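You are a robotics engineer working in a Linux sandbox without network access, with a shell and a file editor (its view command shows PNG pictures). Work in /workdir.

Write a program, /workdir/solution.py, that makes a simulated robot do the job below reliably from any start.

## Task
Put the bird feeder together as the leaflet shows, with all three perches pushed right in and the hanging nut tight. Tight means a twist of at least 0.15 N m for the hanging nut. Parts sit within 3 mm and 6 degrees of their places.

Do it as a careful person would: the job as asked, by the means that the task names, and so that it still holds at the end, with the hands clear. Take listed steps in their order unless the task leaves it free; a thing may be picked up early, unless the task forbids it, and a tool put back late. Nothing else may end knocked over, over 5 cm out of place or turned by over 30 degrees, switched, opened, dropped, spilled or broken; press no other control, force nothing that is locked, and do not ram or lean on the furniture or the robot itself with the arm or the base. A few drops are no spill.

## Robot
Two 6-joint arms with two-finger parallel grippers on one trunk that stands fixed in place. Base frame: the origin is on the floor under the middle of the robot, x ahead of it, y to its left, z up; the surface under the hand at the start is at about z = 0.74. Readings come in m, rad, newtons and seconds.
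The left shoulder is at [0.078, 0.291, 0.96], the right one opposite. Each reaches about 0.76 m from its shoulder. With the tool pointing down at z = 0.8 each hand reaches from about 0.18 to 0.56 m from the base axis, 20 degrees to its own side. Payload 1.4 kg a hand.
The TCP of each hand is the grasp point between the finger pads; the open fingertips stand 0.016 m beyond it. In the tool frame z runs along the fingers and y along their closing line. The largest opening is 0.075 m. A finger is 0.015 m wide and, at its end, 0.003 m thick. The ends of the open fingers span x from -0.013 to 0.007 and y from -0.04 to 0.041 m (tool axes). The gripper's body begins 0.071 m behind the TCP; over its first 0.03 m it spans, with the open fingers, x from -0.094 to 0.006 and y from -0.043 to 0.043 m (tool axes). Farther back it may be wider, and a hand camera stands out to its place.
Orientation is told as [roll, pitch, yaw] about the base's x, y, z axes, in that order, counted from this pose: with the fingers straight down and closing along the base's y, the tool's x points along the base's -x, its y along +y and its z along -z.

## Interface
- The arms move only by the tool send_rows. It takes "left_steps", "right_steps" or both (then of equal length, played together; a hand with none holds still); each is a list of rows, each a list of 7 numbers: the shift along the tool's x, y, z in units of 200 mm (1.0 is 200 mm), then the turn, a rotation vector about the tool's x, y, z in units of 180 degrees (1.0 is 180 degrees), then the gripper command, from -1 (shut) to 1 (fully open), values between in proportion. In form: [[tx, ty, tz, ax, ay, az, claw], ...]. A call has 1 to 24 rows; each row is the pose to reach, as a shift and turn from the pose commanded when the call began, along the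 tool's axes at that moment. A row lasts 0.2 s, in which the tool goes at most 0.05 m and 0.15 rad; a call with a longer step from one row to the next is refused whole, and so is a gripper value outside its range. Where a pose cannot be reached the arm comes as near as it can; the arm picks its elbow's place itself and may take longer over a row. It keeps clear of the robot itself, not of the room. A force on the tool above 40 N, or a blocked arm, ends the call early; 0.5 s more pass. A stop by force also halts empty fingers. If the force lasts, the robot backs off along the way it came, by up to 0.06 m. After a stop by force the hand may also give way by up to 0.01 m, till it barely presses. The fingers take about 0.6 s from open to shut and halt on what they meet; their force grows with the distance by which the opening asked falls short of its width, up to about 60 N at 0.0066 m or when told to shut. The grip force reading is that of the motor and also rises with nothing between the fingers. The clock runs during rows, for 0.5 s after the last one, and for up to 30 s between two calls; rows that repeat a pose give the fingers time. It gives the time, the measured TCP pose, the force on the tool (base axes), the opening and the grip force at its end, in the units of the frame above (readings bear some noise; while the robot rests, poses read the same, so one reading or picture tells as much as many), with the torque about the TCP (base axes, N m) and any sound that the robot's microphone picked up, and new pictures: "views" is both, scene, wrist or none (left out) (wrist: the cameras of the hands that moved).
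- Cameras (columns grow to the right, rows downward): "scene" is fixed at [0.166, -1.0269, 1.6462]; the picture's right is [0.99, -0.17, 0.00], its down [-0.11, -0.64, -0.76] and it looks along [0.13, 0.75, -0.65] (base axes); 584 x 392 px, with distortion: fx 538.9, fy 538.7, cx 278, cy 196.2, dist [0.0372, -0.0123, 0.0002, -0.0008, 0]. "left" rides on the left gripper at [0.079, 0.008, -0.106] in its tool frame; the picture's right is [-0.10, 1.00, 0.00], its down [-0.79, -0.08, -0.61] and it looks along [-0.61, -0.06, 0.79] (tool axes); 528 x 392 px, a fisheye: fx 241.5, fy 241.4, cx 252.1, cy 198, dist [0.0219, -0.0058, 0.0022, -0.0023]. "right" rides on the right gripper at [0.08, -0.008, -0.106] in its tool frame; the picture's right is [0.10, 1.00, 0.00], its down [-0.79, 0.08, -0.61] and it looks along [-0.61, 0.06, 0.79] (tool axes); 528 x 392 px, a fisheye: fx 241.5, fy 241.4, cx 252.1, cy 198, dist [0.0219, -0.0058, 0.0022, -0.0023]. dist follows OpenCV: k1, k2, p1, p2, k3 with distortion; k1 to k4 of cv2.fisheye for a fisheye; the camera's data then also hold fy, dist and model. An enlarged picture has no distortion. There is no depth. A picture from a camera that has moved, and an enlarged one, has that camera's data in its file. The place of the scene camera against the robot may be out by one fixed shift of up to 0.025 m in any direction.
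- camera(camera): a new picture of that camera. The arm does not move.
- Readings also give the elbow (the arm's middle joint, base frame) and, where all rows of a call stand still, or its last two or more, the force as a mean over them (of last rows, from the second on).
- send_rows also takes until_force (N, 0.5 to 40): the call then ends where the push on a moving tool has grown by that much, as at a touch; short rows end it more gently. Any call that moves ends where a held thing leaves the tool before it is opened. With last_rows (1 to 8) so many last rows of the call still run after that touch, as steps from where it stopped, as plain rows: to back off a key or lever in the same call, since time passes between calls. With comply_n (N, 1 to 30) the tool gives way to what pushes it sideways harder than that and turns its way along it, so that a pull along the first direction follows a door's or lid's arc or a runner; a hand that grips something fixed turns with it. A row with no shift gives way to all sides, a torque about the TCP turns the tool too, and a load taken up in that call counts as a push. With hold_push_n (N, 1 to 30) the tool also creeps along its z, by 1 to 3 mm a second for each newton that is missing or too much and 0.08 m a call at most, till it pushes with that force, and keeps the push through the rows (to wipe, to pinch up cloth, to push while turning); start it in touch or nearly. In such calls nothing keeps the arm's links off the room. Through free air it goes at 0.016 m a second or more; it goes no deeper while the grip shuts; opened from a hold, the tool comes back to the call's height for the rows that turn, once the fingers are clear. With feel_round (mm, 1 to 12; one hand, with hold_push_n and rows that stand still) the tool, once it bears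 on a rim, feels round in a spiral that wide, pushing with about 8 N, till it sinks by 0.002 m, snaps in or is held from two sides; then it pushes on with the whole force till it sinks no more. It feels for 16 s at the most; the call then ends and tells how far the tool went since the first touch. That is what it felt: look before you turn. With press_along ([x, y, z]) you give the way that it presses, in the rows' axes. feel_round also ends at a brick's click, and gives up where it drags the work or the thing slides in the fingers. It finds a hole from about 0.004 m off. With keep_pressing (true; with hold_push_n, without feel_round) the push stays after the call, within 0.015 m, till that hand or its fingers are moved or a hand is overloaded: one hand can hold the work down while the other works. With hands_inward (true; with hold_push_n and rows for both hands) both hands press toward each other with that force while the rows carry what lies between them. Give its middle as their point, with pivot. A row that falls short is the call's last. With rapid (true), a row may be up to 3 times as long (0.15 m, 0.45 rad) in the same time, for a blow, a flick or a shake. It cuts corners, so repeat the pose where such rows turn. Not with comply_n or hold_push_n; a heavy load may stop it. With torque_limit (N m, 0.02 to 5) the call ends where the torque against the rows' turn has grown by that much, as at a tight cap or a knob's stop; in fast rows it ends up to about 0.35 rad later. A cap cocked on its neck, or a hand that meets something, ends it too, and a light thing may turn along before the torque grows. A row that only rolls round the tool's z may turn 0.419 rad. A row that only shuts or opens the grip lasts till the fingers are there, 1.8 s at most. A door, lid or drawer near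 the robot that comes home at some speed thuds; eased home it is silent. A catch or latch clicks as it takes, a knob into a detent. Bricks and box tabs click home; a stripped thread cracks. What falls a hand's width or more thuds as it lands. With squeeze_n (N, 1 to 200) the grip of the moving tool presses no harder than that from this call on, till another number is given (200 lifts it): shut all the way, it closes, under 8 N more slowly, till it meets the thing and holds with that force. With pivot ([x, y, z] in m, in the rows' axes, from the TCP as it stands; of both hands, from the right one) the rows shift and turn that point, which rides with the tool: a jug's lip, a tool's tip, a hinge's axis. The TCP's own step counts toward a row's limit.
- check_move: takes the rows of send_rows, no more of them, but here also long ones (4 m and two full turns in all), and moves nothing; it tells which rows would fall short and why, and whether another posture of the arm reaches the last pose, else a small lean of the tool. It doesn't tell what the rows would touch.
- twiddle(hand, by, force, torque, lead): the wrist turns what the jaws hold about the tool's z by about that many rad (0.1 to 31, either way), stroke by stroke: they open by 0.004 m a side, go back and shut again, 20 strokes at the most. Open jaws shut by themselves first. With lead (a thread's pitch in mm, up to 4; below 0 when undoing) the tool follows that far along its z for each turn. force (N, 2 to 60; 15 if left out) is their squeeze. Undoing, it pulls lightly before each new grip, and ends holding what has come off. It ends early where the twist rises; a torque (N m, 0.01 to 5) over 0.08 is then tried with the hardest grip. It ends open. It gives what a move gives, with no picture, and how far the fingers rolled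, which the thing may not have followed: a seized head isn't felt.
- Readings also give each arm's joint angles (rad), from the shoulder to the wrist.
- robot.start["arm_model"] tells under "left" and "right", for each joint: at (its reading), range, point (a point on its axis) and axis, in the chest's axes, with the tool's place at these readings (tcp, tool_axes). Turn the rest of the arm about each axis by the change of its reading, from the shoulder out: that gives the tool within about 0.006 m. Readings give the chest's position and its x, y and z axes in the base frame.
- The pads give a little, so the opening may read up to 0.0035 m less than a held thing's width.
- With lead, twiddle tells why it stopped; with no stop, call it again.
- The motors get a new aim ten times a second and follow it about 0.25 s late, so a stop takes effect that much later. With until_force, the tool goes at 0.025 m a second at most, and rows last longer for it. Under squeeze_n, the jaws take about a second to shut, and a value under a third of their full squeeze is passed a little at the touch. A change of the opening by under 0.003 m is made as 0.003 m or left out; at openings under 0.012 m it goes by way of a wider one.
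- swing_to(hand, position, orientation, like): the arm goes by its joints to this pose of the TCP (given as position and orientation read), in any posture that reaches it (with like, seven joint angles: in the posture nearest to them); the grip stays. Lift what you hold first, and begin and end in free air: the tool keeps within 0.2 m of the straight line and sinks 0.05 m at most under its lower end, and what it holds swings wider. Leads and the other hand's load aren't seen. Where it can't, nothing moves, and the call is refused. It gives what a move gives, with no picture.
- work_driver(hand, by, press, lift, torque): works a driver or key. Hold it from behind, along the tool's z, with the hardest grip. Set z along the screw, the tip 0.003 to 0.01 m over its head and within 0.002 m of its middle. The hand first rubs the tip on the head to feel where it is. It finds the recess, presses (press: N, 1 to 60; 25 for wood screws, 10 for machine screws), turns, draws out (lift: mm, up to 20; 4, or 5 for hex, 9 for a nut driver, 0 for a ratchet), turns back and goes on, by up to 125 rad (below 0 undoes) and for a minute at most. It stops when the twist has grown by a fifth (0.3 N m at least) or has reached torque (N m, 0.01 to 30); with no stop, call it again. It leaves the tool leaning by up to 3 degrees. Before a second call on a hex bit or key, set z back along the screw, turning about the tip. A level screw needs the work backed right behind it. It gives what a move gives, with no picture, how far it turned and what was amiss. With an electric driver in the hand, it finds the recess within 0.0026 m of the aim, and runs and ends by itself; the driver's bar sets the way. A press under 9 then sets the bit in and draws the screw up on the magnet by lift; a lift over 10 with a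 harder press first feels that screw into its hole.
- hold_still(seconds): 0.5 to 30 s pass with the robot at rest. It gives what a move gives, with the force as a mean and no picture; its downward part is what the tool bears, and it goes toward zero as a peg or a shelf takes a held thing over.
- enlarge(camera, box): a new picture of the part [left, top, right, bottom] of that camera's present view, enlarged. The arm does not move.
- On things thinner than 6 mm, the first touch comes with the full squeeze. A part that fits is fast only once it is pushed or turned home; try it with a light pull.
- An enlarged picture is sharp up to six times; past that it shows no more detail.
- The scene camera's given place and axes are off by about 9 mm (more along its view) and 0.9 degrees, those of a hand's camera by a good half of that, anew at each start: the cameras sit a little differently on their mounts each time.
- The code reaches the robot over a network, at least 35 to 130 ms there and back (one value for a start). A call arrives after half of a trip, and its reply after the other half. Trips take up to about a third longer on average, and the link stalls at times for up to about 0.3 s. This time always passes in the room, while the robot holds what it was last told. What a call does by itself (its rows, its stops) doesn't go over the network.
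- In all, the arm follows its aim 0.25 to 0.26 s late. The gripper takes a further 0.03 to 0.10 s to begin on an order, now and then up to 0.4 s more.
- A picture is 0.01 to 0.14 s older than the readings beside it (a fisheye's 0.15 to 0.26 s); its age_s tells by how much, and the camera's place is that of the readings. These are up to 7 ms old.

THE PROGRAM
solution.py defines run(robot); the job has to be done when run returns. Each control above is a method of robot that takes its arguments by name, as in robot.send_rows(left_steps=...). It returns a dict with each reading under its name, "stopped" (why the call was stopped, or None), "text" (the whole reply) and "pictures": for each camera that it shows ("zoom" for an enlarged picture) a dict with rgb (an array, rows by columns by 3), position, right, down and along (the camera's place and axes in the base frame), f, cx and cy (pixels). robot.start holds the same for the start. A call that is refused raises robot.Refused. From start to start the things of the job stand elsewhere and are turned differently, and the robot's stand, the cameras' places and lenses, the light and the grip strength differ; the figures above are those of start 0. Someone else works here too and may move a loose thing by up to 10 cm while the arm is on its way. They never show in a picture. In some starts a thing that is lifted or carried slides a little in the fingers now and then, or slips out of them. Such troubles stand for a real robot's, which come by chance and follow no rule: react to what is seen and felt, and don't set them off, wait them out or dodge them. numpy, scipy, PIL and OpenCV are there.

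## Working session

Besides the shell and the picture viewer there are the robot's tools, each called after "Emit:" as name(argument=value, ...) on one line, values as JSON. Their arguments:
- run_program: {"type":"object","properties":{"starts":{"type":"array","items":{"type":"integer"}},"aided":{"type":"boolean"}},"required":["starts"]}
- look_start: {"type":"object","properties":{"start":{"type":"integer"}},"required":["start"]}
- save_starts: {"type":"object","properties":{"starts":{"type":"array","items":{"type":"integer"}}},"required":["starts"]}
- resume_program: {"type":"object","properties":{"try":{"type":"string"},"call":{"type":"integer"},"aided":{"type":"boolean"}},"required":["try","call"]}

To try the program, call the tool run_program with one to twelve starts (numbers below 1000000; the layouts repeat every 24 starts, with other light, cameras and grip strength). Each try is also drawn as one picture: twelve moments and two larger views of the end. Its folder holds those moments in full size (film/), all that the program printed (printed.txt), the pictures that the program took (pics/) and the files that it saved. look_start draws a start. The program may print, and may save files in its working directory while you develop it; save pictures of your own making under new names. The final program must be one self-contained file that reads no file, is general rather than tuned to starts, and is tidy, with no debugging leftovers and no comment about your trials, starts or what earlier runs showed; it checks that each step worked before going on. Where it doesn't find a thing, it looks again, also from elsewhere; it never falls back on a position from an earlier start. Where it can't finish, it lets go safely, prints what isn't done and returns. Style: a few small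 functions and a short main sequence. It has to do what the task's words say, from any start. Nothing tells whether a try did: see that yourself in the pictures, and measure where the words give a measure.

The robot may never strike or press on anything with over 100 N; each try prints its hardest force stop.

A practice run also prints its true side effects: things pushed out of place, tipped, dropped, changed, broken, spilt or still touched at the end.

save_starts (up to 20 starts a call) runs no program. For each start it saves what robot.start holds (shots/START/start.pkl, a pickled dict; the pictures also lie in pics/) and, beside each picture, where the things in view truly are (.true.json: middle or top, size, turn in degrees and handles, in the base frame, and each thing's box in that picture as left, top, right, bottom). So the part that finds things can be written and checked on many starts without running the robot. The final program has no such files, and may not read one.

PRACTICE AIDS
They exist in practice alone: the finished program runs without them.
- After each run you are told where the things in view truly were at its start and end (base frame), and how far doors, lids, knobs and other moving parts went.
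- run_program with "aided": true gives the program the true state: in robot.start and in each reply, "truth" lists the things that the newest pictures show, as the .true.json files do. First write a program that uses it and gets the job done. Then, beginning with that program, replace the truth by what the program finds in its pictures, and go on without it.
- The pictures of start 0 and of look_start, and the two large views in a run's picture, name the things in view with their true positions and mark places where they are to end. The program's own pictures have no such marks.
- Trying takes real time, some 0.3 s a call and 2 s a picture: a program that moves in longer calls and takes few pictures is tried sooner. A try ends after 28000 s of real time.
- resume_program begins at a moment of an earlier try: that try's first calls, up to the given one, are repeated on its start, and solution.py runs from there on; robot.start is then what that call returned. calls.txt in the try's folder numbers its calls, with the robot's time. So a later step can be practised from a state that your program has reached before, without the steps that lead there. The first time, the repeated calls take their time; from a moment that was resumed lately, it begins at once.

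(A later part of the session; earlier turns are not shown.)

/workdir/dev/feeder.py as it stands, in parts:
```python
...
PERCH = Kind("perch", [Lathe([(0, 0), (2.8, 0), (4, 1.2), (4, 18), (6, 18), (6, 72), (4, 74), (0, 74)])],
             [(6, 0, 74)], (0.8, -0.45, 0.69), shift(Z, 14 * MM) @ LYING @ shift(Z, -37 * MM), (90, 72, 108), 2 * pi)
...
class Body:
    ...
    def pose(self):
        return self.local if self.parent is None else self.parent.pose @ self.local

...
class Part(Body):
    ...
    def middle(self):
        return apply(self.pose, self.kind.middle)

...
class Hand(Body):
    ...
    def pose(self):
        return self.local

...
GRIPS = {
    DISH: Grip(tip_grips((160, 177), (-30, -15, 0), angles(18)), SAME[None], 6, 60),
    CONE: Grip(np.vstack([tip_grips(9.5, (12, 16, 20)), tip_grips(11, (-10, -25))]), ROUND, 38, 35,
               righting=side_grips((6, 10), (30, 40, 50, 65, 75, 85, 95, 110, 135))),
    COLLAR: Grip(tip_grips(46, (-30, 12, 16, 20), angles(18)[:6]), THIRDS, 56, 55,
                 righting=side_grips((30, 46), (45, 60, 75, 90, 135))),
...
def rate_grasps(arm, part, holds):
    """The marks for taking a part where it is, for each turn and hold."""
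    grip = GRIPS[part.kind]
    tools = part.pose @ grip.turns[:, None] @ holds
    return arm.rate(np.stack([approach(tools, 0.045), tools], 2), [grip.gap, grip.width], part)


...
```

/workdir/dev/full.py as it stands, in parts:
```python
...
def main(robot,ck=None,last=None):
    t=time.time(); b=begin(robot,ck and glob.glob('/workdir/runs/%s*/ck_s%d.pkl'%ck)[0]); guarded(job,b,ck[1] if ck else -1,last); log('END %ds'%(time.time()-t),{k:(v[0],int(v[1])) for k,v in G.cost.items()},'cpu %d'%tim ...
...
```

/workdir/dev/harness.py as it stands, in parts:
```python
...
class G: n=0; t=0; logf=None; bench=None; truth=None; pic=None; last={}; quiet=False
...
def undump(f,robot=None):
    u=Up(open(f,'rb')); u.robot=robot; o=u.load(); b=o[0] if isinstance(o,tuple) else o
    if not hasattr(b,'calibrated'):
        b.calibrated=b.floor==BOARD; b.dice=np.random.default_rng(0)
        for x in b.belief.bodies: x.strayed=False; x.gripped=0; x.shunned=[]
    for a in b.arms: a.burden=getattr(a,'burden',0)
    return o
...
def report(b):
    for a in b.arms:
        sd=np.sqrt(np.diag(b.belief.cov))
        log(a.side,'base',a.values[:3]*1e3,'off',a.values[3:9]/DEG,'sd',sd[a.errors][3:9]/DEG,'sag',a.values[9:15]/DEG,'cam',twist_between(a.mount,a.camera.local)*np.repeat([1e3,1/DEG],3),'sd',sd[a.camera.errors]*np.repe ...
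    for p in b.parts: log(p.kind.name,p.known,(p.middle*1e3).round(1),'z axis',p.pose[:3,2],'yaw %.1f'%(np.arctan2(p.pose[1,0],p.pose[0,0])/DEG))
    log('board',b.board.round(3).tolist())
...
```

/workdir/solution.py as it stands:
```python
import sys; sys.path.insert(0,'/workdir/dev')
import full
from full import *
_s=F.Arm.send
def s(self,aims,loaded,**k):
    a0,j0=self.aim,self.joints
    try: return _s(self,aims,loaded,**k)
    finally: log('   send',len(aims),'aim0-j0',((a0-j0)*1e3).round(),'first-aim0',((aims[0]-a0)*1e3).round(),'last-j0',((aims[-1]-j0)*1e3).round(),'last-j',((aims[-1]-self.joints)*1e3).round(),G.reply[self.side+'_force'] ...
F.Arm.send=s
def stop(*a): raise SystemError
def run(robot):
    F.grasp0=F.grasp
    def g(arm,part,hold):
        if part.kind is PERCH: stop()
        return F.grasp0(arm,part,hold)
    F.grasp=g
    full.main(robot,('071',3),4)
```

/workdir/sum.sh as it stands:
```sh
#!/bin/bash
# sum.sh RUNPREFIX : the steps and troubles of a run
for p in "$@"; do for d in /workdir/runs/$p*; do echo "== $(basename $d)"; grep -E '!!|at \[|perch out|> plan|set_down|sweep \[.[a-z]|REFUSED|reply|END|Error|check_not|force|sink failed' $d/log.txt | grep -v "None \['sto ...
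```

```bash
cd /workdir; cat src/e_look.py
```

```text
# ---------------------------------------------------------------- finding the parts

AGREE = 0.55


def margin(arm, part):
    """How far from its believed place a part may show to this camera."""
    jacobian = part.seen_from(arm.camera)[:3]
    return 0.006 + 2.5 * np.sqrt(np.linalg.eigvalsh(jacobian @ arm.belief.cov @ jacobian.T).max())


def photograph(arm, part=None):
    """A picture from the hand's camera, enlarged on where the part may be; None if that is out of view."""
    if part is None:
        data = arm.bench.robot.camera(camera=arm.side)["pictures"][arm.side]
    else:
        points = apply(inv(arm.camera.pose) @ part.pose, part.kind.skin)
        usable = arm.lens.shows(points) & (unit(points)[:, 2] > 0.55)
        if usable.mean() < 0.4:
            return None
        pixels = arm.lens.pixels(points[usable])
        border = (margin(arm, part) / norm(points[usable]) * arm.lens.focal[0])[:, None]
        low, high = (pixels - border).min(0), (pixels + border).max(0)
        half = np.clip((high - low).max() / 2, 44, 150)
        middle = np.clip((low + high) / 2, half, arm.lens.size - half - 1)
        corners = np.r_[middle - half, middle + half].astype(int).tolist()
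        data = arm.bench.robot.enlarge(camera=arm.side, box=corners)["pictures"]["zoom"]
    picture = Picture(data)
    arm.read(picture.read_pose @ inv(arm.mount))
    return picture


def blockers(arm, part=None):
    """The solids that may hide the part from this camera, with their poses in the camera's frame."""
    found = [solid for hand in arm.bench.arms if part is not hand.tips for solid in hand.solids()]
    found.append(([Hull(box(*arm.bench.PLATFORM.T / MM))], SAME))
    eye, whole = arm.camera.pose[:3, 3], part.parent if part in (arm.bench.rod, arm.bench.lugs) else part
    for other in arm.bench.parts:
        if other.known and other is not whole and not other.kind.clear:
            if part is None or norm(np.cross(other.middle - eye, unit(part.middle - eye))) < (
                    other.kind.radius + 1.5 * part.kind.radius):
                found.append((other.kind.solids, other.pose))
    return [(solids, inv(arm.camera.pose) @ pose) for solids, pose in found]


def turnings(pose, kind):
    """Stacks of the poses that come from turning this one about the vertical."""
    middle, period = apply(pose, kind.middle), kind.period if abs(pose[2, 2]) > 0.98 else 2 * pi
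    turns = frame(middle, np.outer(np.arange(-18, 18) * period / 36, Z)) @ frame(-middle) @ pose
    return np.split(turns, 2) if period else [turns[:1]]


def measure(arm, part, picture, turning=()):
    """Finds the part in the picture near where it is believed, or in any turn of some poses, and updates the belief.
    Tells whether it is there, or gives None if too little of it can show."""
    camera, kind, hiding = arm.camera.pose, part.kind, blockers(arm, part)
    crop = Crop(picture, kind, inv(camera) @ part.pose, margin(arm, part))

    def expected():
        rows, sight = both(camera).T @ part.seen_from(arm.camera), apply(inv(camera), part.middle)
        to_origin = lever((inv(camera) @ part.pose)[:3, 3] - sight)
        noise = to_origin @ np.diag(np.repeat([0.12 * MM, 0.15 * MM / kind.radius], 3) ** 2) @ to_origin.T
        noise[:3, :3] += np.outer(sight, sight) * 0.004 ** 2
        return rows, rows @ arm.belief.cov @ rows.T + noise

    def trial(start):
        part.local = start
        prior, (jacobian, doubt) = inv(camera) @ part.pose, expected()
        _, pose, left_open = scan(crop, kind, prior[None], doubt, hiding)
        pose, information, agreement = fit(crop, kind, sift(crop, kind, pose, left_open, hiding), prior, doubt, hiding)
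        return agreement, start, jacobian, doubt, twist_between(prior, pose), information

    before = part.local
    starts = [before @ inv(part.pose) @ stack[scan(crop, kind, inv(camera) @ stack, expected()[1], hiding)[0]]
              for pose in turning for stack in turnings(pose, kind)]
    agreement, start, jacobian, doubt, twist, information = best(map(trial, starts or [before]))
    surprise, moved = twist @ solve(doubt, twist), both(camera) @ twist * [1, 1, 0, 0, 0, 0]
    if agreement > AGREE and 12 < surprise < 25 and not part.parent:        # the part was moved; the arm is not to blame
        part.loosen(np.outer(moved, moved))
        agreement, start, jacobian, doubt, twist, information = trial(start)
    seen = bool(agreement > AGREE and twist @ solve(doubt, twist) < 25)
    part.local = start if seen else before
    if seen:
        arm.belief.update(jacobian, doubt, twist, information)
    return seen if information.any() else None


def look(arm, part):
    """Measures a part in a new picture; if it isn't as believed, allows that it or the arm is a little off."""
    picture = photograph(arm, part)
    seen = picture and measure(arm, part, picture)
    if seen is False and part in arm.bench.parts:
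        before = arm.belief.cov.copy()
        arm.loosen(np.diag(np.r_[np.zeros(arm.PLAY.start), 4 * arm.PLAY_SIZE] ** 2))
        part.loosen(spread(4, 4, 4, 6, 6, 6) if part.parent else spread(12, 12, 0, 0, 0, 8 * bool(part.kind.period)))
        seen = measure(arm, part, photograph(arm, part) or picture, [part.pose] * (not part.parent and part.kind is not DISH))
        if not seen:
            arm.belief.cov = before
    return seen


def likely_places(arm, part, picture):
    """The two places at which the picture best shows a part's colour: on the arm's half of the board, or,
    for a part that has strayed, also beside the board, in the dish, and below where it was last."""
    bench, kind = arm.bench, part.kind
    height = 0.015 if kind is DISH else apply(kind.rest, kind.middle)[2]
    hiding = [(solids, pose) for solids, pose in blockers(arm) if not part.strayed or solids is not DISH.solids]
    colour, outside = from_above(picture, arm.camera.pose, height, hiding, bench.board), bench.outside(GRID)
    spots = colour_spots(colour, bench.board, kind, part.strayed | (outside > -0.015))
    ignored = [other for other in bench.parts if other.rides_on(part) or not other.known] + bench.cradles
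    if part.strayed:
        spots *= np.clip(0.8 - 5 * outside, 0, 1)
        spots += 0.3 * np.exp(-(norm(GRID - part.middle[:2]) / 0.04) ** 2)
        ignored.append(bench.dish)
    else:
        spots[(outside > 0.05) | (GRID[..., 1] * arm.outward < -0.01 - kind.radius)] = 0
    spots[bench.distance(np.dstack([GRID, np.full(spots.shape, BOARD + 0.015)]), ignored, False) < 0.006] = 0
    for _ in range(2):
        if spots.max() > 0.12:
            yield (place := GRID.reshape(-1, 2)[spots.argmax()])
            spots[norm(GRID - place) < max(0.03, 0.7 * kind.radius)] = 0


def try_place(arm, part, place):
    """Tells whether a part shows near this place: at rest on the board, astride its edge, or anyhow if it has strayed."""
    bench, kind = arm.bench, part.kind
    part.rest(*place, spot_of(part.pose, kind)[2], 4 + 0.12 * kind.radius / MM)
    poses = [part.pose]
    if part.strayed:
        ground = bench.ground(place) + FLOOR * (norm(place - bench.dish.middle[:2]) < 0.06)
        poses = [frame((*place, ground)) @ kind.lying(tilt) for tilt in kind.falls]
        part.place(None, poses[0], spread(10, 10, 5, 7, 7, 10))
    if kind.rest is SAME and abs(bench.outside(place)) < 0.02 + 0.3 * kind.radius:
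        poses.append(frame((*place, TABLE)) @ kind.lying(0.75 * (BOARD - TABLE) / kind.bulk[0][1]))
        part.loosen(spread(3, 3, 1.5, 3, 3, 0))
    aim_along(arm, part)
    close = photograph(arm, part)
    seen = bool(close and measure(arm, part, close, poses))
    part.strayed |= seen and len(poses) > 1 and bench.outside(part.middle) > -0.012
    return seen


def examine(bench, part):
    """Makes out from close by how a part that has strayed lies; tells whether a look from another side bears it out."""
    arm, sides = nearest(bench, part), []
    park(arm.other)
    for _ in range(3):
        watch_over(arm, part.middle, sides)
        if sides and look(arm, part):
            return all(norm(other.middle - part.middle) > 0.011 for other in bench.perches if other.known and other is not part)
        if not try_place(arm, part, part.middle[:2]):
            break
        sides.append(unit(arm.camera.pose[:3, 3] - part.middle))
    return False


def search(arm, wanted):
    """Looks from where the hand is for those of these parts whose place isn't known."""
    picture = photograph(arm)
    for part in [part for part in wanted if not part.known]:
        last_seen, start = (part.parent, part.local), arm.joints
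        for place in list(likely_places(arm, part, picture)):
            part.known = try_place(arm, part, place) and (not part.strayed or examine(arm.bench, part))
            if part.known:
                break
            part.parent, part.local = last_seen
        if norm(arm.joints - start) > 0.01:
            picture = photograph(arm)


def aim_along(arm, part):
    """Notes that a part's place was read off this camera's picture, so that it shares the camera's errors."""
    change = np.eye(len(arm.belief.cov))
    carried = (lever(part.pose[:3, 3] - arm.camera.pose[:3, 3]) @ arm.camera.jacobian())[:3]
    sight = part.pose[:3, 3] - arm.camera.pose[:3, 3]
    change[part.errors][:2] += (carried - np.outer(sight / sight[2], carried[2]))[:2]
    arm.belief.cov = change @ arm.belief.cov @ change.T


def hand_poses(at, yaws, tilts, rolls=0.0):
    """Poses of the tool at a point; with a positive tilt the camera rises over that point."""
    return chain(frame(at), spin(Z, yaws), FINGERS_DOWN, spin(Y, tilts), spin(X, rolls))


def lookouts(arm):
    """Poses of the tool from which its camera overlooks the board; the arm parks at the first."""
    return [hand_poses((x, arm.outward * y, z), arm.outward * yaw, tilt)[0] for x, y, z, yaw, tilt in (
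        (0.3, 0.33, 1.0, 0, -0.05), (0.38, 0.22, 1.04, -0.4, -0.35), (0.45, 0.33, 1.0, 0, -0.3),
        (0.3, 0.12, 1.0, -0.5, -0.05))]


def park(*arms):
    """Takes arms to their side, as far as the way is free; twice, as one may first be in the other's way."""
    for arm in arms * len(arms):
        home = lookouts(arm)[0]
        if abs(arm.joints - arm.joints_for(home)).max() > 0.15:
            arm.try_travel(home)


def watch(arm, point, prefer, distances=(0.19, 0.25, 0.32)):
    """Brings the camera to see a point past the fingers, from the free place that gets the best mark for its joint
    angles, the way to the camera and its distance. Tells whether there was such a place."""
    if any(part.kind is ROOF for part in arm.held):
        sights = unit(array([(-0.04, 0, 1)]))
    else:
        sights = unit(array([(-0.25, 0, 1), (-0.7, 0.65, 0.75), (-0.7, -0.65, 0.75)]))[:3 if arm.gap < 0.02 else 1]
    aimed = frame(-arm.mount[:3, 3] - np.multiply.outer(distances, sights))
    poses = chain(hand_poses(point, angles(18), np.arange(-1.3, 0.61, 0.19), np.arange(-0.9, 1, 0.3)), aimed)
    joints, eyes = arm.joints_for(poses), (poses @ arm.mount)[:, :3, 3] - point
    leeway = arm.leeway(joints)
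    marks = np.where(leeway > 0.1, prefer(np.nan_to_num(joints), unit(eyes), norm(eyes)) + np.minimum(leeway, 0.3), -99)
    ranked = np.argsort(-marks)[:min((marks > -99).sum(), 1500)]
    sight_lines = point + eyes[ranked, None] * np.linspace(0.2, 0.9, 8)[:, None]
    room = arm.bench.distance(sight_lines, arm.held + arm.other.held, arm.bench.calibrated)
    open_view = (np.minimum(room, arm.other.distance(sight_lines)) / norm(sight_lines - point)).min(1, initial=0.25)
    marks = marks[ranked] + 5 * open_view
    ranked = ranked[np.argsort(-marks)[:(open_view > 0).sum()]]
    for batch in np.array_split(ranked, 10):
        free = batch[arm.clearance(joints[batch]) > 0.022] if len(batch) else []
        if len(free) and arm.try_travel(poses[free[0]]):
            return True
    return False


def watch_across(arm, point, axis, steep):
    """Brings the camera to see a point from close by, across this axis, and about this steeply from above."""
    return watch(arm, point, lambda joints, ways, distances: -abs(ways @ axis) - 0.5 * abs(ways[:, 2] - steep)
                 - 4 * distances - 0.05 * norm(joints - arm.joints))


def watch_near(arm, point, pose):
    """Brings the camera to see a point from a posture close to that for this pose, so that their errors are alike."""
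    near = arm.joints_for(pose)
    return watch(arm, point, lambda joints, ways, distances: -norm(joints - near) - 2 * distances)


def watch_over(arm, point, sides=()):
    """Brings the camera to see a point from half above, and not from these sides."""
    def prefer(joints, ways, distances):
        alike = (ways @ np.reshape(sides, (-1, 3)).T).max(1, initial=0.75)
        return -3 * abs(ways[:, 2] - 0.75) - 3 * abs(distances - 0.25) - 0.3 * norm(joints - arm.joints) - 6 * alike

    return watch(arm, point, prefer)


def nearest(bench, part):
    return min(bench.arms, key=lambda arm: norm(arm.linkage.points[0] - part.middle))


def sweep(bench, wanted):
    """Searches for these parts over where they were lost, from where the hands are, and from the lookouts;
    tells whether all were found."""
    for part in wanted:
        if part.strayed and not part.known and watch_over(arm := nearest(bench, part), part.middle):
            search(arm, [part])
    views = [(arm, None) for arm in bench.arms] + [(arm, pose) for arm in bench.arms for pose in lookouts(arm)[::-1]]
    for arm, pose in views:
        if all(part.known for part in wanted):
            break
        if pose is not None:
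            park(arm.other)
            arm.try_travel(pose)
        search(arm, wanted)
    return all(part.known for part in wanted)


def take_stock(bench, parts):
    """Looks whether those of these parts that are loose are still where they were, and finds those that aren't."""
    for part in parts:
        if part.known and part.parent is None:
            arm = min(bench.arms, key=lambda arm: norm(arm.pose[:3, 3] - part.middle))
            riders = [rider for rider in (bench.roof, bench.collar) if rider.parent is part]
            if look(arm, part) is False and not any(
                    look(eye, thing) for eye, thing in [(arm.other, part)] + [(arm, rider) for rider in riders]):
                part.lose()
    if not sweep(bench, parts):
        missing = [part for part in parts if not part.known]
        for part in missing:
            part.lose()
        raise Trouble("cannot find the " + missing[0].kind.name)


def calibrate(arm):
    """Looks at the dish from postures far apart, which shows the errors of the arm's joints and camera."""
    dish, visited = arm.bench.dish, [arm.joints]

    def novelty(joints, ways, distances):
        return cdist(joints, visited).min(1) - 0.25 * norm(joints - arm.joints) - 3 * distances - 9 * (ways[:, 2] < 0.6)

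    for _ in range(6):
        if watch(arm, dish.pose[:3, 3] + 0.02 * Z, novelty, (0.3, 0.34, 0.38)):
            visited.append(arm.joints)
            if look(arm, dish) is False:
                take_stock(arm.bench, [dish])


def outline_board(bench, greys):
    """Puts the board where these maps from above are grey, with other colours round it."""
    size = (BOARD_SIZE / 0.0025).astype(int)
    kernel = np.pad(np.ones(size), 12, constant_values=-2)
    score = cv2.filter2D(np.sign(np.sum(greys, 0)).astype(np.float32), -1, kernel, borderType=cv2.BORDER_CONSTANT)
    bench.board = GRID.reshape(-1, 2)[score.argmax()] + np.outer((-0.5, 0.5), BOARD_SIZE)


def survey(bench):
    """Learns the errors of both arms, and finds the board."""
    for arm in bench.arms:
        for pose in lookouts(arm)[:2] * (arm.claw == 1):
            arm.travel(pose)
            if look(arm, arm.tips):
                break
        arm.grip(0)
    take_stock(bench, [bench.dish])
    greys = []
    for arm in bench.arms:
        park(arm.other)
        calibrate(arm)
        for pose in lookouts(arm)[1::-1]:
            arm.travel(pose)
            colour = from_above(photograph(arm), arm.camera.pose, 0, blockers(arm), bench.board)
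            greys.append(np.where(norm(colour) < 0.25, 1.5, -1.0 * (colour[..., 0] < 9)))
    outline_board(bench, greys)


def find_parts(bench):
    """Finds all parts, and notes the cradles in which the perches lie."""
    take_stock(bench, bench.parts)
    bench.calibrated = True
    bench.perches.sort(key=lambda perch: norm(perch.middle - bench.dish.middle))
    for perch, cradles in zip(bench.perches, bench.cradles):
        cradles.place(perch, SAME, spread(0.1, 0.1, 0.1, 0.1, 0.1, 0.1))
        cradles.attach(None)
```

```bash
cd /workdir; cat > dev/wrapper.py <<'E'
import sys; sys.path.insert(0,'/workdir/dev')
import full
def run(robot): full.main(robot)
E
cp dev/wrapper.py solution.py
```

```text
(no output)
```

Emit:
run_program(starts=[35], aided=true)

```text
start 35: the program ran to its end; ended at 588 s after 270 calls; force stops 0; side effects: none; picture: runs/075_start35/film.png
truly, at the start (base frame, m): feeder dish middle [0.409, 0.097, 0.84], turned -91.0 degrees; seed cone middle [0.21, 0.181, 0.759], turned 5.0 degrees; port collar middle [0.51, 0.279, 0.778], turned -123.0 degrees; perch middle [0.317, -0.071, 0.763], turned -91.0 degrees; perch middle [0.316, -0.131, 0.763], turned -91.0 degrees; perch middle [0.314, -0.191, 0.763], turned -91.0 degrees; seed tube middle [0.344, 0.455, 0.791], turned 146.0 degrees; feeder roof middle [0.249, 0.023, 0.765], turned -107.0 degrees; hanging nut middle [0.462, -0.238, 0.758], turned 164.0 degrees; bird feeder parts board middle [0.389, 0.098, 0.751], turned -91.0 degrees; bird feeder leaflet middle [0.698, 0.037, 0.873], turned -95.0 degrees
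truly, at the end (base frame, m): feeder dish middle [0.35, 0.15, 0.84], turned -19.0 degrees; seed cone middle [0.35, 0.151, 0.776], turned 28.0 degrees; port collar middle [0.345, 0.157, 0.792], turned -139.0 degrees; perch middle [0.317, -0.071, 0.763], turned -91.0 degrees; perch middle [0.316, -0.131, 0.763], turned -91.0 degrees; perch middle [0.314, -0.191, 0.763], turned -91.0 degrees; seed tube middle [0.344, 0.455, 0.791], turned 146.0 degrees; feeder roof middle [0.249, 0.023, 0.765], turned -107.0 degrees; hanging nut middle [0.462, -0.238, 0.758], turned 164.0 degrees; sponge middle [0.535, -0.555, 0.896]; coffee bean beaker middle [0.39, -0.65, 0.92], turned 90.0 degrees; bird feeder parts board middle [0.389, 0.098, 0.751], turned -91.0 degrees
226 trouble: there is no room or reach for the perch
233 trouble: there is no room or reach for the perch
240 trouble: there is no room or reach for the perch
247 trouble: there is no room or reach for the perch
254 trouble: there is no room or reach for the perch
261 trouble: there is no room or reach for the perch
268 trouble: there is no room or reach for the perch
269 not done: perch
```

```bash
cd /workdir; N=60 W=160 ./sum.sh 075; awk '$1>=205 && $1<=234' runs/075*/log.txt | cut -c1-200 | head -60
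```

```text
== 075_start35
6  > sweep ['dish']
52  > sweep ['roof', 'collar', 'cone', 'tube', 'perch', 'perch', 'perch', 'nut']
97  > set_down left cone [[-0.34, 0.04, 0.94], [0.32, 0.21, 0.76]]
108  > plan cone left 0.39 0s
166  > set_down left dish [[0.0, 0.0, 1.0], [0.35, 0.15, 0.75]]
178  > plan collar left 0.62 66s
226  !! trouble: there is no room or reach for the perch
226  at [('attempt', 1985), ('do_step', 1976), ('fit_perch', 1781), ('prepare', 1688)]
233  !! trouble: there is no room or reach for the perch
233  at [('attempt', 1985), ('do_step', 1976), ('fit_perch', 1781), ('prepare', 1688)]
240  !! trouble: there is no room or reach for the perch
240  at [('attempt', 1985), ('do_step', 1976), ('fit_perch', 1781), ('prepare', 1688)]
247  !! trouble: there is no room or reach for the perch
247  at [('attempt', 1985), ('do_step', 1976), ('fit_perch', 1781), ('prepare', 1688)]
254  !! trouble: there is no room or reach for the perch
254  at [('attempt', 1985), ('do_step', 1976), ('fit_perch', 1781), ('prepare', 1688)]
261  !! trouble: there is no room or reach for the perch
261  at [('attempt', 1985), ('do_step', 1976), ('fit_perch', 1781), ('prepare', 1688)]
268  !! trouble: there is no room or reach for the perch
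268  at [('attempt', 1985), ('do_step', 1976), ('fit_perch', 1781), ('prepare', 1688)]
269  !! not done: perch
270  END 1695s {'send_rows': (125, 305), 'enlarge': (127, 221), 'camera': (18, 35)} cpu 1137
 270  360.7    truth [('dish', 0.0, 0, 0), ('cone', 1.0, 13, 0), ('coll', 8.6, 13, 0)]
 210  348.2    sink from [-0.4 -0.  28.3 -0.1  0.7  0.6] doubt 0.59
 211  349.3    sink want 22.3 [-0.1 -0.6 21.9  0.1  0.1  0.2] [1.6, -0.9, -1.7]
 212  350.3    sink want 16.3 [-1.3  0.5 15.7 -0.3 -0.1 -0. ] [0.6, -0.8, -0.6]
 213  351.4    sink want 12.0 [-1.6 -0.2 12.6 -0.3 -0.2  0.1] [0.7, -0.4, 1.7]
 213  351.4 > let_go 
 215  354.7 > confirm 
 216  354.7 see L dish ok agree 0.94 chi 0.7 size 200 [ 0.6  0.4  0.3  0.  -0.1  0.1] 0.3s
 217  354.7 see L collar ok agree 0.79 chi 1.2 size 200 [ 0.5  0.4 -0.6 -0.3 -0.1  0.2] 0.6s
 217  354.7    seat collar [ 0.5  0.3 -0.4]
 218  354.7    truth [('dish', 0.0, 0, 0), ('cone', 1.0, 13, 0), ('coll', 8.6, 13, 0)]
 218  354.7 MARK s2 call 218
 220  360.7 see L dish ok agree 0.90 chi 2.2 size 200 [-0.7  1.8 -0.6  0.2  0.1  0.1] 0.3s
 221  360.7 see L roof ok agree 0.82 chi 1.1 size 102 [-0.2  1.3  0.6  0.1 -0.  -0.1] 0.2s
 222  360.7 see L tube ok agree 0.88 chi 0.3 size 79 [-0.1  0.2 -0.5  0.   0.   0. ] 0.1s
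 223  360.7 see R perch ok agree 0.82 chi 0.0 size 85 [ 0.   0.1 -0.1  0.   0.  -0. ] 0.1s
 224  360.7 see R perch ok agree 0.91 chi 0.7 size 85 [-0.1  0.4 -0.3  0.  -0.1 -0. ] 0.1s
 225  360.7 see R perch ok agree 0.96 chi 0.2 size 118 [ 0.1  0.2 -0.4 -0.  -0.1  0. ] 0.1s
 226  360.7 see R nut ok agree 0.94 chi 4.1 size 79 [-0.1  0.4 -0.1 -0.1 -0.4 -0.1] 0.3s
 226  360.7 > sweep []
 226  360.7 !! trouble: there is no room or reach for the perch
 226  360.7    at [('attempt', 1985), ('do_step', 1976), ('fit_perch', 1781), ('prepare', 1688)]
 227  360.7 see L dish ok agree 0.91 chi 1.0 size 200 [-0.3 -0.1  0.3 -0.1  0.   0. ] 0.4s
 228  360.7 see L roof ok agree 0.81 chi 0.3 size 100 [-0.2  0.6  0.6  0.   0.  -0. ] 0.2s
 229  360.7 see L tube ok agree 0.87 chi 0.4 size 79 [ 0.2  0.1 -0.4  0.   0.  -0. ] 0.2s
 230  360.7 see R perch ok agree 0.87 chi 0.2 size 85 [-0.1  0.2 -0.2  0.  -0.   0. ] 0.1s
 231  360.7 see R perch ok agree 0.92 chi 0.2 size 85 [ 0.   0.2 -0.2  0.  -0.1 -0. ] 0.2s
 232  360.7 see R perch ok agree 0.95 chi 0.2 size 118 [ 0.1  0.2 -0.4 -0.  -0.   0. ] 0.1s
 233  360.7 see R nut ok agree 0.93 chi 1.9 size 79 [ 0.1  0.3 -0.2 -0.1 -0.3 -0.1] 0.3s
 233  360.7 > sweep []
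 233  360.7 !! trouble: there is no room or reach for the perch
 233  360.7    at [('attempt', 1985), ('do_step', 1976), ('fit_perch', 1781), ('prepare', 1688)]
 234  360.7 see L dish ok agree 0.90 chi 0.5 size 200 [-0.1  0.1  0.4 -0.  -0.   0. ] 0.4s
```

View /workdir/runs/075_start35/film.png

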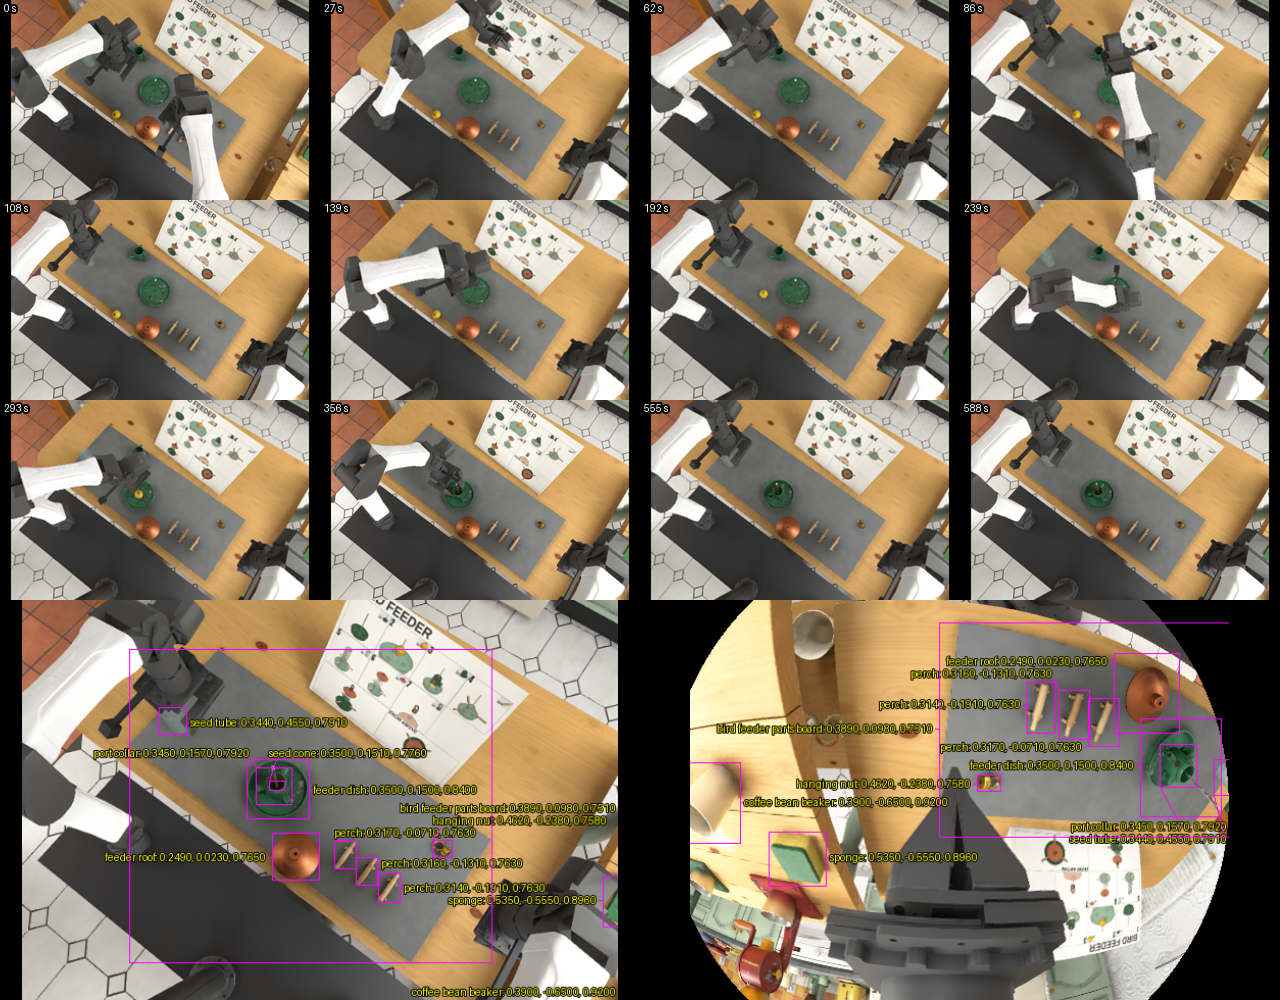

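```bash
cd /workdir; cat dev/fake.py | head -90; cat > /tmp/t.py <<'E'
import sys,glob; sys.path.insert(0,'/workdir/dev')
from harness import *
b,n,_=undump(glob.glob('runs/075*/ck_end.pkl')[0]); G.bench=b
report(b)
for p in b.perches:
    for arm in b.arms:
        t=time.time(); r=rate_grasps(arm,p,GRIPS[PERCH].poses); print(p.middle.round(3),p.pose[:3,2],arm.side,r.max(0),'%.1f'%(time.time()-t))
E
python3 /tmp/t.py | cut -c1-220
```

```text
"a kinematic stand-in: perfect perception, for the planning"
import sys; sys.path.insert(0,'/workdir/dev')
from harness import *
class Fake:
    class Refused(Exception): pass
    def __init__(s,n):
        s.start=pickle.load(open(f'/workdir/shots/{n}/start.pkl','rb')); s.T={h:tool_pose(s.start,h) for h in('left','right')}; s.r=dict(s.start,stopped=None,text='',pictures={}); s.n=0; s.turns=0
    def send_rows(s,**k):
        for h in s.T:
            if h+'_steps' in k:
                R=array(k[h+'_steps']); P=frame(R[:,:3]*.2,R[:,3:6]*pi); d=twist_between(np.r_[SAME[None],P[:-1]],P)
                assert len(R)<=24 and norm(d[:,:3]).max()<.05 and norm(d[:,3:]).max()<.15,(len(R),d)
                arm=getattr(G.bench,h); s.T[h]=s.T[h]@P[-1]
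                s.r[h+'_position']=s.T[h][:3,3]; s.r[h+'_orientation']=Rotation.from_matrix(s.T[h][:3,:3]@FINGERS_DOWN[:3,:3]).as_euler('xyz')
                if R[-1,6]>-1: s.r[h+'_finger_gap']=(R[-1,6]+1)/2*.075
                elif 'squeeze_n' in k:
                    near=[p for p in G.bench.parts if p.known and G.bench.distance(apply(arm.pose,Z[None]*.01),[q for q in G.bench.parts if q is not p],False)[0]<.002]
                    p=min(near,key=lambda p:p.kind.radius,default=None)
                    s.r[h+'_finger_gap']=0 if p is None else .005 if p.kind is NUT and p.parent is G.bench.dish else GRIPS[p.kind].width
                s.turns+='torque_limit' in k; s.r['stopped']='torque' if 'torque_limit' in k and s.turns>20 else None
        return s.r
TILT={}
def truths(n):
    T={}
    for f in sorted(glob.glob(f'/workdir/shots/{n}/pics/*.true.json')):
        d=json.load(open(f)); d=d if isinstance(d,list) else d.get('things',d)
        for t in d: T.setdefault(t['name'].split()[-1],{})[tuple(t['centre'])]=t.get('yaw',0); TILT[t['name'].split()[-1]]=t.get('tilt',0)
    return T
def setup(n,seed=0):
    G.n=0; b=G.bench=Bench(Spy(Fake(n))); T=truths(n); dice=np.random.default_rng(n+100*seed); perch=sorted(T['perch'],key=lambda c:-c[1])
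    for a in b.arms:
        a.friction=np.full(6,1e-9); a.values[a.OFFSETS]=dice.normal(0,1,6)*array([.5,.5,.5,3,1,2.5])*DEG; a.read(tool_pose(b.robot.start,a.side))
    for p in b.parts:
        c=perch[b.perches.index(p)] if p.kind is PERCH else list(T[p.kind.name])[0]; yaw=T[p.kind.name][c]*DEG
        p.rest(c[0],c[1],{PERCH:pi,NUT:yaw-pi/2}.get(p.kind,yaw),1)
    b.board=array([perch[0][0]+.069,perch[0][1]+.172])+np.outer((-.5,.5),BOARD_SIZE); b.calibrated=True
    for p in b.parts:
        if p.kind.rest is SAME and TILT[p.kind.name]>3:
            m=p.middle; p.local=frame((*m[:2],TABLE),Z*(pi if m[0]<b.board.mean(0)[0] else 0))@p.kind.lying(TILT[p.kind.name]*DEG); p.strayed=True
    for p,c in zip(b.perches,b.cradles): c.local=p.pose; c.known=True
    b.belief.cov*=1e-2; return b
notes=[]
def wrapf(name,fmt):
    f=getattr(F,name)
    def g(*a,**k):
        t=time.time(); r=f(*a,**k); s=fmt(a,r,time.time()-t)
        if s: notes.append(s)
        return r
    setattr(F,name,g)
wrapf('set_down',lambda a,r,t:'[%s>%.2f,%.2f]'%(a[1].kind.name[:4],*a[1].pose[:2,3]))
wrapf('prepare',lambda a,r,t:'%s:%s%.2f%s'%(a[1].kind.name[:3],r[0].side[0].upper(),a[2](0)[0],'(%ds)'%t if t>20 else ''))
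F.look=lambda arm,part:True; F.find_lugs=lambda arm:None; F.print=lambda s:notes.append('!!'+s); G.moves=False; G.quiet=True
def job(n,seed=0):
    b=setup(n,seed); notes.clear(); t=time.time()
    for step,part in F.steps(b)[:int(os.environ.get('STEPS',12))]:
        for b.good in (.15,.3):
            try:
                F.free_hands(b); [F.pick_up_fallen(b,p) for p in b.parts*3 if is_amiss(b,p)]; notes.extend(['turn:%.2f'%F.plan_turning(b)[0]] if step is F.tighten else []); dump(b,f'/tmp/fk_{n}.pkl'); getattr(F,step.__name__)(b,part); break
            except Trouble as e: notes.append('!!%s(%s)'%(e,traceback.extract_tb(e.__traceback__)[-3:][0].name))
        else: break
    else:
        try: F.free_hands(b)
        except Trouble as e: notes.append('!!end %s'%e)
    print(n,' '.join(notes),'| %d calls %ds'%(G.n,time.time()-t),flush=True)
if __name__=='__main__':
    for n in sys.argv[1:]: job(int(n)%24,int(n)//24)
   0    0.0 left base [-7.44  4.49  1.16] off [ 0.42 -0.94  0.36 -2.79  0.03  2.73] sd [0.37 0.19 0.2  0.14 0.05 0.25] sag [ 0.    1.91 -0.71  5.33  3.17  0.  ] cam [-4.78 -2.18  7.04 -0.24  0.66  0.22] sd [0.2  0.46 0.4
   0    0.0 right base [ 6.07  0.16 -1.77] off [-0.2  -0.22 -0.3   2.12  0.8   2.51] sd [0.37 0.43 0.49 0.38 0.12 0.33] sag [ 0.    1.12 -0.19  3.21  3.87 -0.  ] cam [-5.09 -3.33  0.74 -0.16 -0.24  0.08] sd [0.42 0.59 0.
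   0    0.0 dish True [351.9 150.7 840. ] z axis [0. 0. 1.] yaw 130.8
   0    0.0 roof True [249.8  24.6 766.4] z axis [-0.    0.01  1.  ] yaw -0.1
   0    0.0 collar True [352.3 151.2 791.6] z axis [-0.    0.01  1.  ] yaw 10.8
   0    0.0 cone True [351.1 150.8 775.8] z axis [-0.  0.  1.] yaw -149.2
   0    0.0 tube True [347.5 454.2 791.5] z axis [ 0. -0.  1.] yaw 0.0
   0    0.0 perch True [317.4 -73.7 759.5] z axis [-1.    0.03 -0.  ] yaw 27.9
   0    0.0 perch True [317.4 -73.8 759.8] z axis [-1.    0.05 -0.03] yaw 0.9
   0    0.0 perch True [ 314.6 -193.7  760.7] z axis [-1.    0.04 -0.03] yaw -9.8
   0    0.0 nut True [ 462.  -242.2  757.1] z axis [ 0.27  0.9  -0.35] yaw -103.5
   0    0.0 board [[0.225, -0.328], [0.565, 0.512]]
[ 0.32 -0.07  0.76] [-1.    0.03 -0.  ] left [0. 0. 0. 0. 0. 0. 0. 0. 0.] 0.0
[ 0.32 -0.07  0.76] [-1.    0.03 -0.  ] right [0. 0. 0. 0. 0. 0. 0. 0. 0.] 0.0
[ 0.32 -0.07  0.76] [-1.    0.05 -0.03] left [0. 0. 0. 0. 0. 0. 0. 0. 0.] 0.0
[ 0.32 -0.07  0.76] [-1.    0.05 -0.03] right [0. 0. 0. 0. 0. 0. 0. 0. 0.] 0.0
[ 0.32 -0.19  0.76] [-1.    0.04 -0.03] left [0.   0.   0.34 0.28 0.   0.   0.   0.   0.53] 0.0
[ 0.32 -0.19  0.76] [-1.    0.04 -0.03] right [0.   0.   0.55 0.5  0.46 0.   0.   0.   0.55] 0.0
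```

```bash
cd /workdir; awk '$1>=52 && $1<=84' runs/075*/log.txt | cut -c1-170 | head -70
```

```text
  52  107.4 see L dish ok agree 0.86 chi 5.6 size 200 [-0.7  3.8 -0.7  0.2  0.2  0.2] 0.3s
  52  107.4 > sweep ['roof', 'collar', 'cone', 'tube', 'perch', 'perch', 'perch', 'nut']
  53  107.4 > try_place left roof [0.25 0.04]
  54  107.4 see L roof ok agree 0.84 chi 10.5 size 96 vs 0.80 [  2.5 -18.    2.9  -0.9  -7.1   0. ] 0.5s
  54  107.4 > try_place left collar [0.5  0.24]
  55  107.4 see L collar ok agree 0.94 chi 11.3 size 157 vs 0.94 [17.7 28.1 -0.2 -0.1  0.   2.7] 1.9s
  55  107.4 > try_place left cone [0.22 0.18]
  56  107.4 see L cone ok agree 0.90 chi 1.8 size 61 vs 0.53 [-6.8 -5.3 -0.4  1.9 -0.5  0. ] 0.9s
  56  107.4 > examine cone
  56  107.4 > try_place left cone [0.21 0.18]
  57  107.4 see L cone ok agree 0.90 chi 0.1 size 58 vs 0.45 [ 0.1 -0.6 -0.6 -2.1 -0.1  0.7] 2.8s
  59  121.0 see L cone ok agree 0.95 chi 0.8 size 81 [-0.5 -0.1 -2.1  1.9  0.1 -3.7] 0.1s
  60  121.0 > try_place left perch [ 0.61 -0.05]
  61  121.0 see L perch NO agree 0.39 chi 41.0 size 84 vs 0.30 [-44.6   0.9 -14.5  -0.3   0.   -6.9] 0.5s
  61  121.0 > try_place left perch [ 0.32 -0.05]
  62  121.0 see L perch ok agree 0.93 chi 10.3 size 118 vs 0.56 [ -4.5 -27.    0.5   0.    0.6  -1.8] 0.8s
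  62  121.0 > try_place left perch [ 0.61 -0.05]
  63  121.0 see L perch NO agree 0.41 chi 43.3 size 84 vs 0.38 [-45.6  -9.7 -14.4   1.   -0.1  -4.4] 0.8s
  63  121.0 > try_place left perch [ 0.61 -0.05]
  64  121.0 see L perch NO agree 0.47 chi 44.3 size 84 vs 0.31 [-46.5 -10.  -14.3   0.8  -0.   -3.9] 0.7s
  65  121.0 > try_place right perch [ 0.32 -0.08]
  66  121.0 see R perch ok agree 0.92 chi 1.3 size 87 vs 0.46 [-4.9  0.9 -4.3 -0.  -0.3 -1.9] 0.7s
  66  121.0 > try_place right perch [ 0.32 -0.21]
  67  121.0 see R perch ok agree 0.95 chi 1.0 size 120 vs 0.36 [-4.6  4.9 -2.5 -0.  -0.7 -1.8] 0.6s
  67  121.0 > try_place right nut [ 0.45 -0.25]
  68  121.0 see R nut ok agree 0.95 chi 2.6 size 80 vs 0.34 [ 8.8 -2.4 -2.1 -1.   0.5  3.6] 1.7s
  70  139.2 > try_place left tube [0.34 0.42]
  70  139.2 > try_place left tube [0.37 0.44]
  76  150.0 > try_place left tube [0.36 0.46]
  77  150.0 see L tube ok agree 0.87 chi 2.1 size 79 [-8.1 -8.2 -0.6  0.1  0.1  0. ] 0.2s
  78  150.0    truth [('dish', 0.0, 0, 0)]
  78  150.0 left base [-7.01  2.37  0.33] off [ 0.33 -0.72  0.12 -2.49  0.07  2.6 ] sd [0.46 0.26 0.44 0.36 0.08 0.31] sag [ 0.    1.7  -1.03  3.5   2.65  0.  ] cam [-4.7
  78  150.0 right base [ 6.94 -2.38 -1.98] off [-0.08  0.03 -0.21  2.09  0.9   2.47] sd [0.46 0.47 0.5  0.39 0.13 0.34] sag [ 0.    0.6  -0.57  3.03  4.   -0.  ] cam [-5.
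  78  150.0 dish True [411.7  95.1 840. ] z axis [0. 0. 1.] yaw 58.6
  78  150.0 roof True [250.6  21.6 764.9] z axis [-0.    0.01  1.  ] yaw -0.1
  78  150.0 collar True [519.9 271.4 778.5] z axis [0. 0. 1.] yaw 26.1
  78  150.0 cone True [212.9 178.9 757.4] z axis [-0.35  0.02  0.94] yaw 177.2
  78  150.0 tube True [347.3 453.7 791.5] z axis [ 0. -0.  1.] yaw -0.0
  78  150.0 perch True [315.5 -70.2 764.2] z axis [-1.    0.03  0.01] yaw 177.5
  78  150.0 perch True [316.2 -80.2 759.8] z axis [-1.    0.03 -0.01] yaw -2.4
  78  150.0 perch True [ 313.7 -199.   761. ] z axis [-1.    0.03 -0.01] yaw -2.5
  78  150.0 nut True [ 460.2 -247.4  757.2] z axis [ 0.26  0.9  -0.36] yaw -106.6
  78  150.0 board [[0.225, -0.328], [0.565, 0.512]]
  78  150.0 MARK s0 call 78
  79  150.0 see L dish ok agree 0.85 chi 2.5 size 200 [-0.4  2.3  0.   0.1  0.1  0.1] 0.4s
  80  150.0 see L roof ok agree 0.83 chi 0.8 size 101 [-0.1  1.3  1.5 -0.  -0.2  0. ] 0.2s
  81  150.0 see L collar ok agree 0.93 chi 0.2 size 158 [-0.  -0.1 -0.1 -0.1 -0.   0. ] 0.3s
  82  150.0 see L cone ok agree 0.87 chi 0.0 size 58 [ 0.   0.1  0.3 -0.1 -0.   0.1] 0.1s
  83  150.0 see L tube ok agree 0.87 chi 0.1 size 80 [ 0.1  0.2 -0.4  0.   0.  -0. ] 0.2s
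  84  150.0 see R perch ok agree 0.97 chi 8.2 size 83 [ 1.6 -7.4 -6.3 -0.2 -0.6  0.4] 0.1s
```

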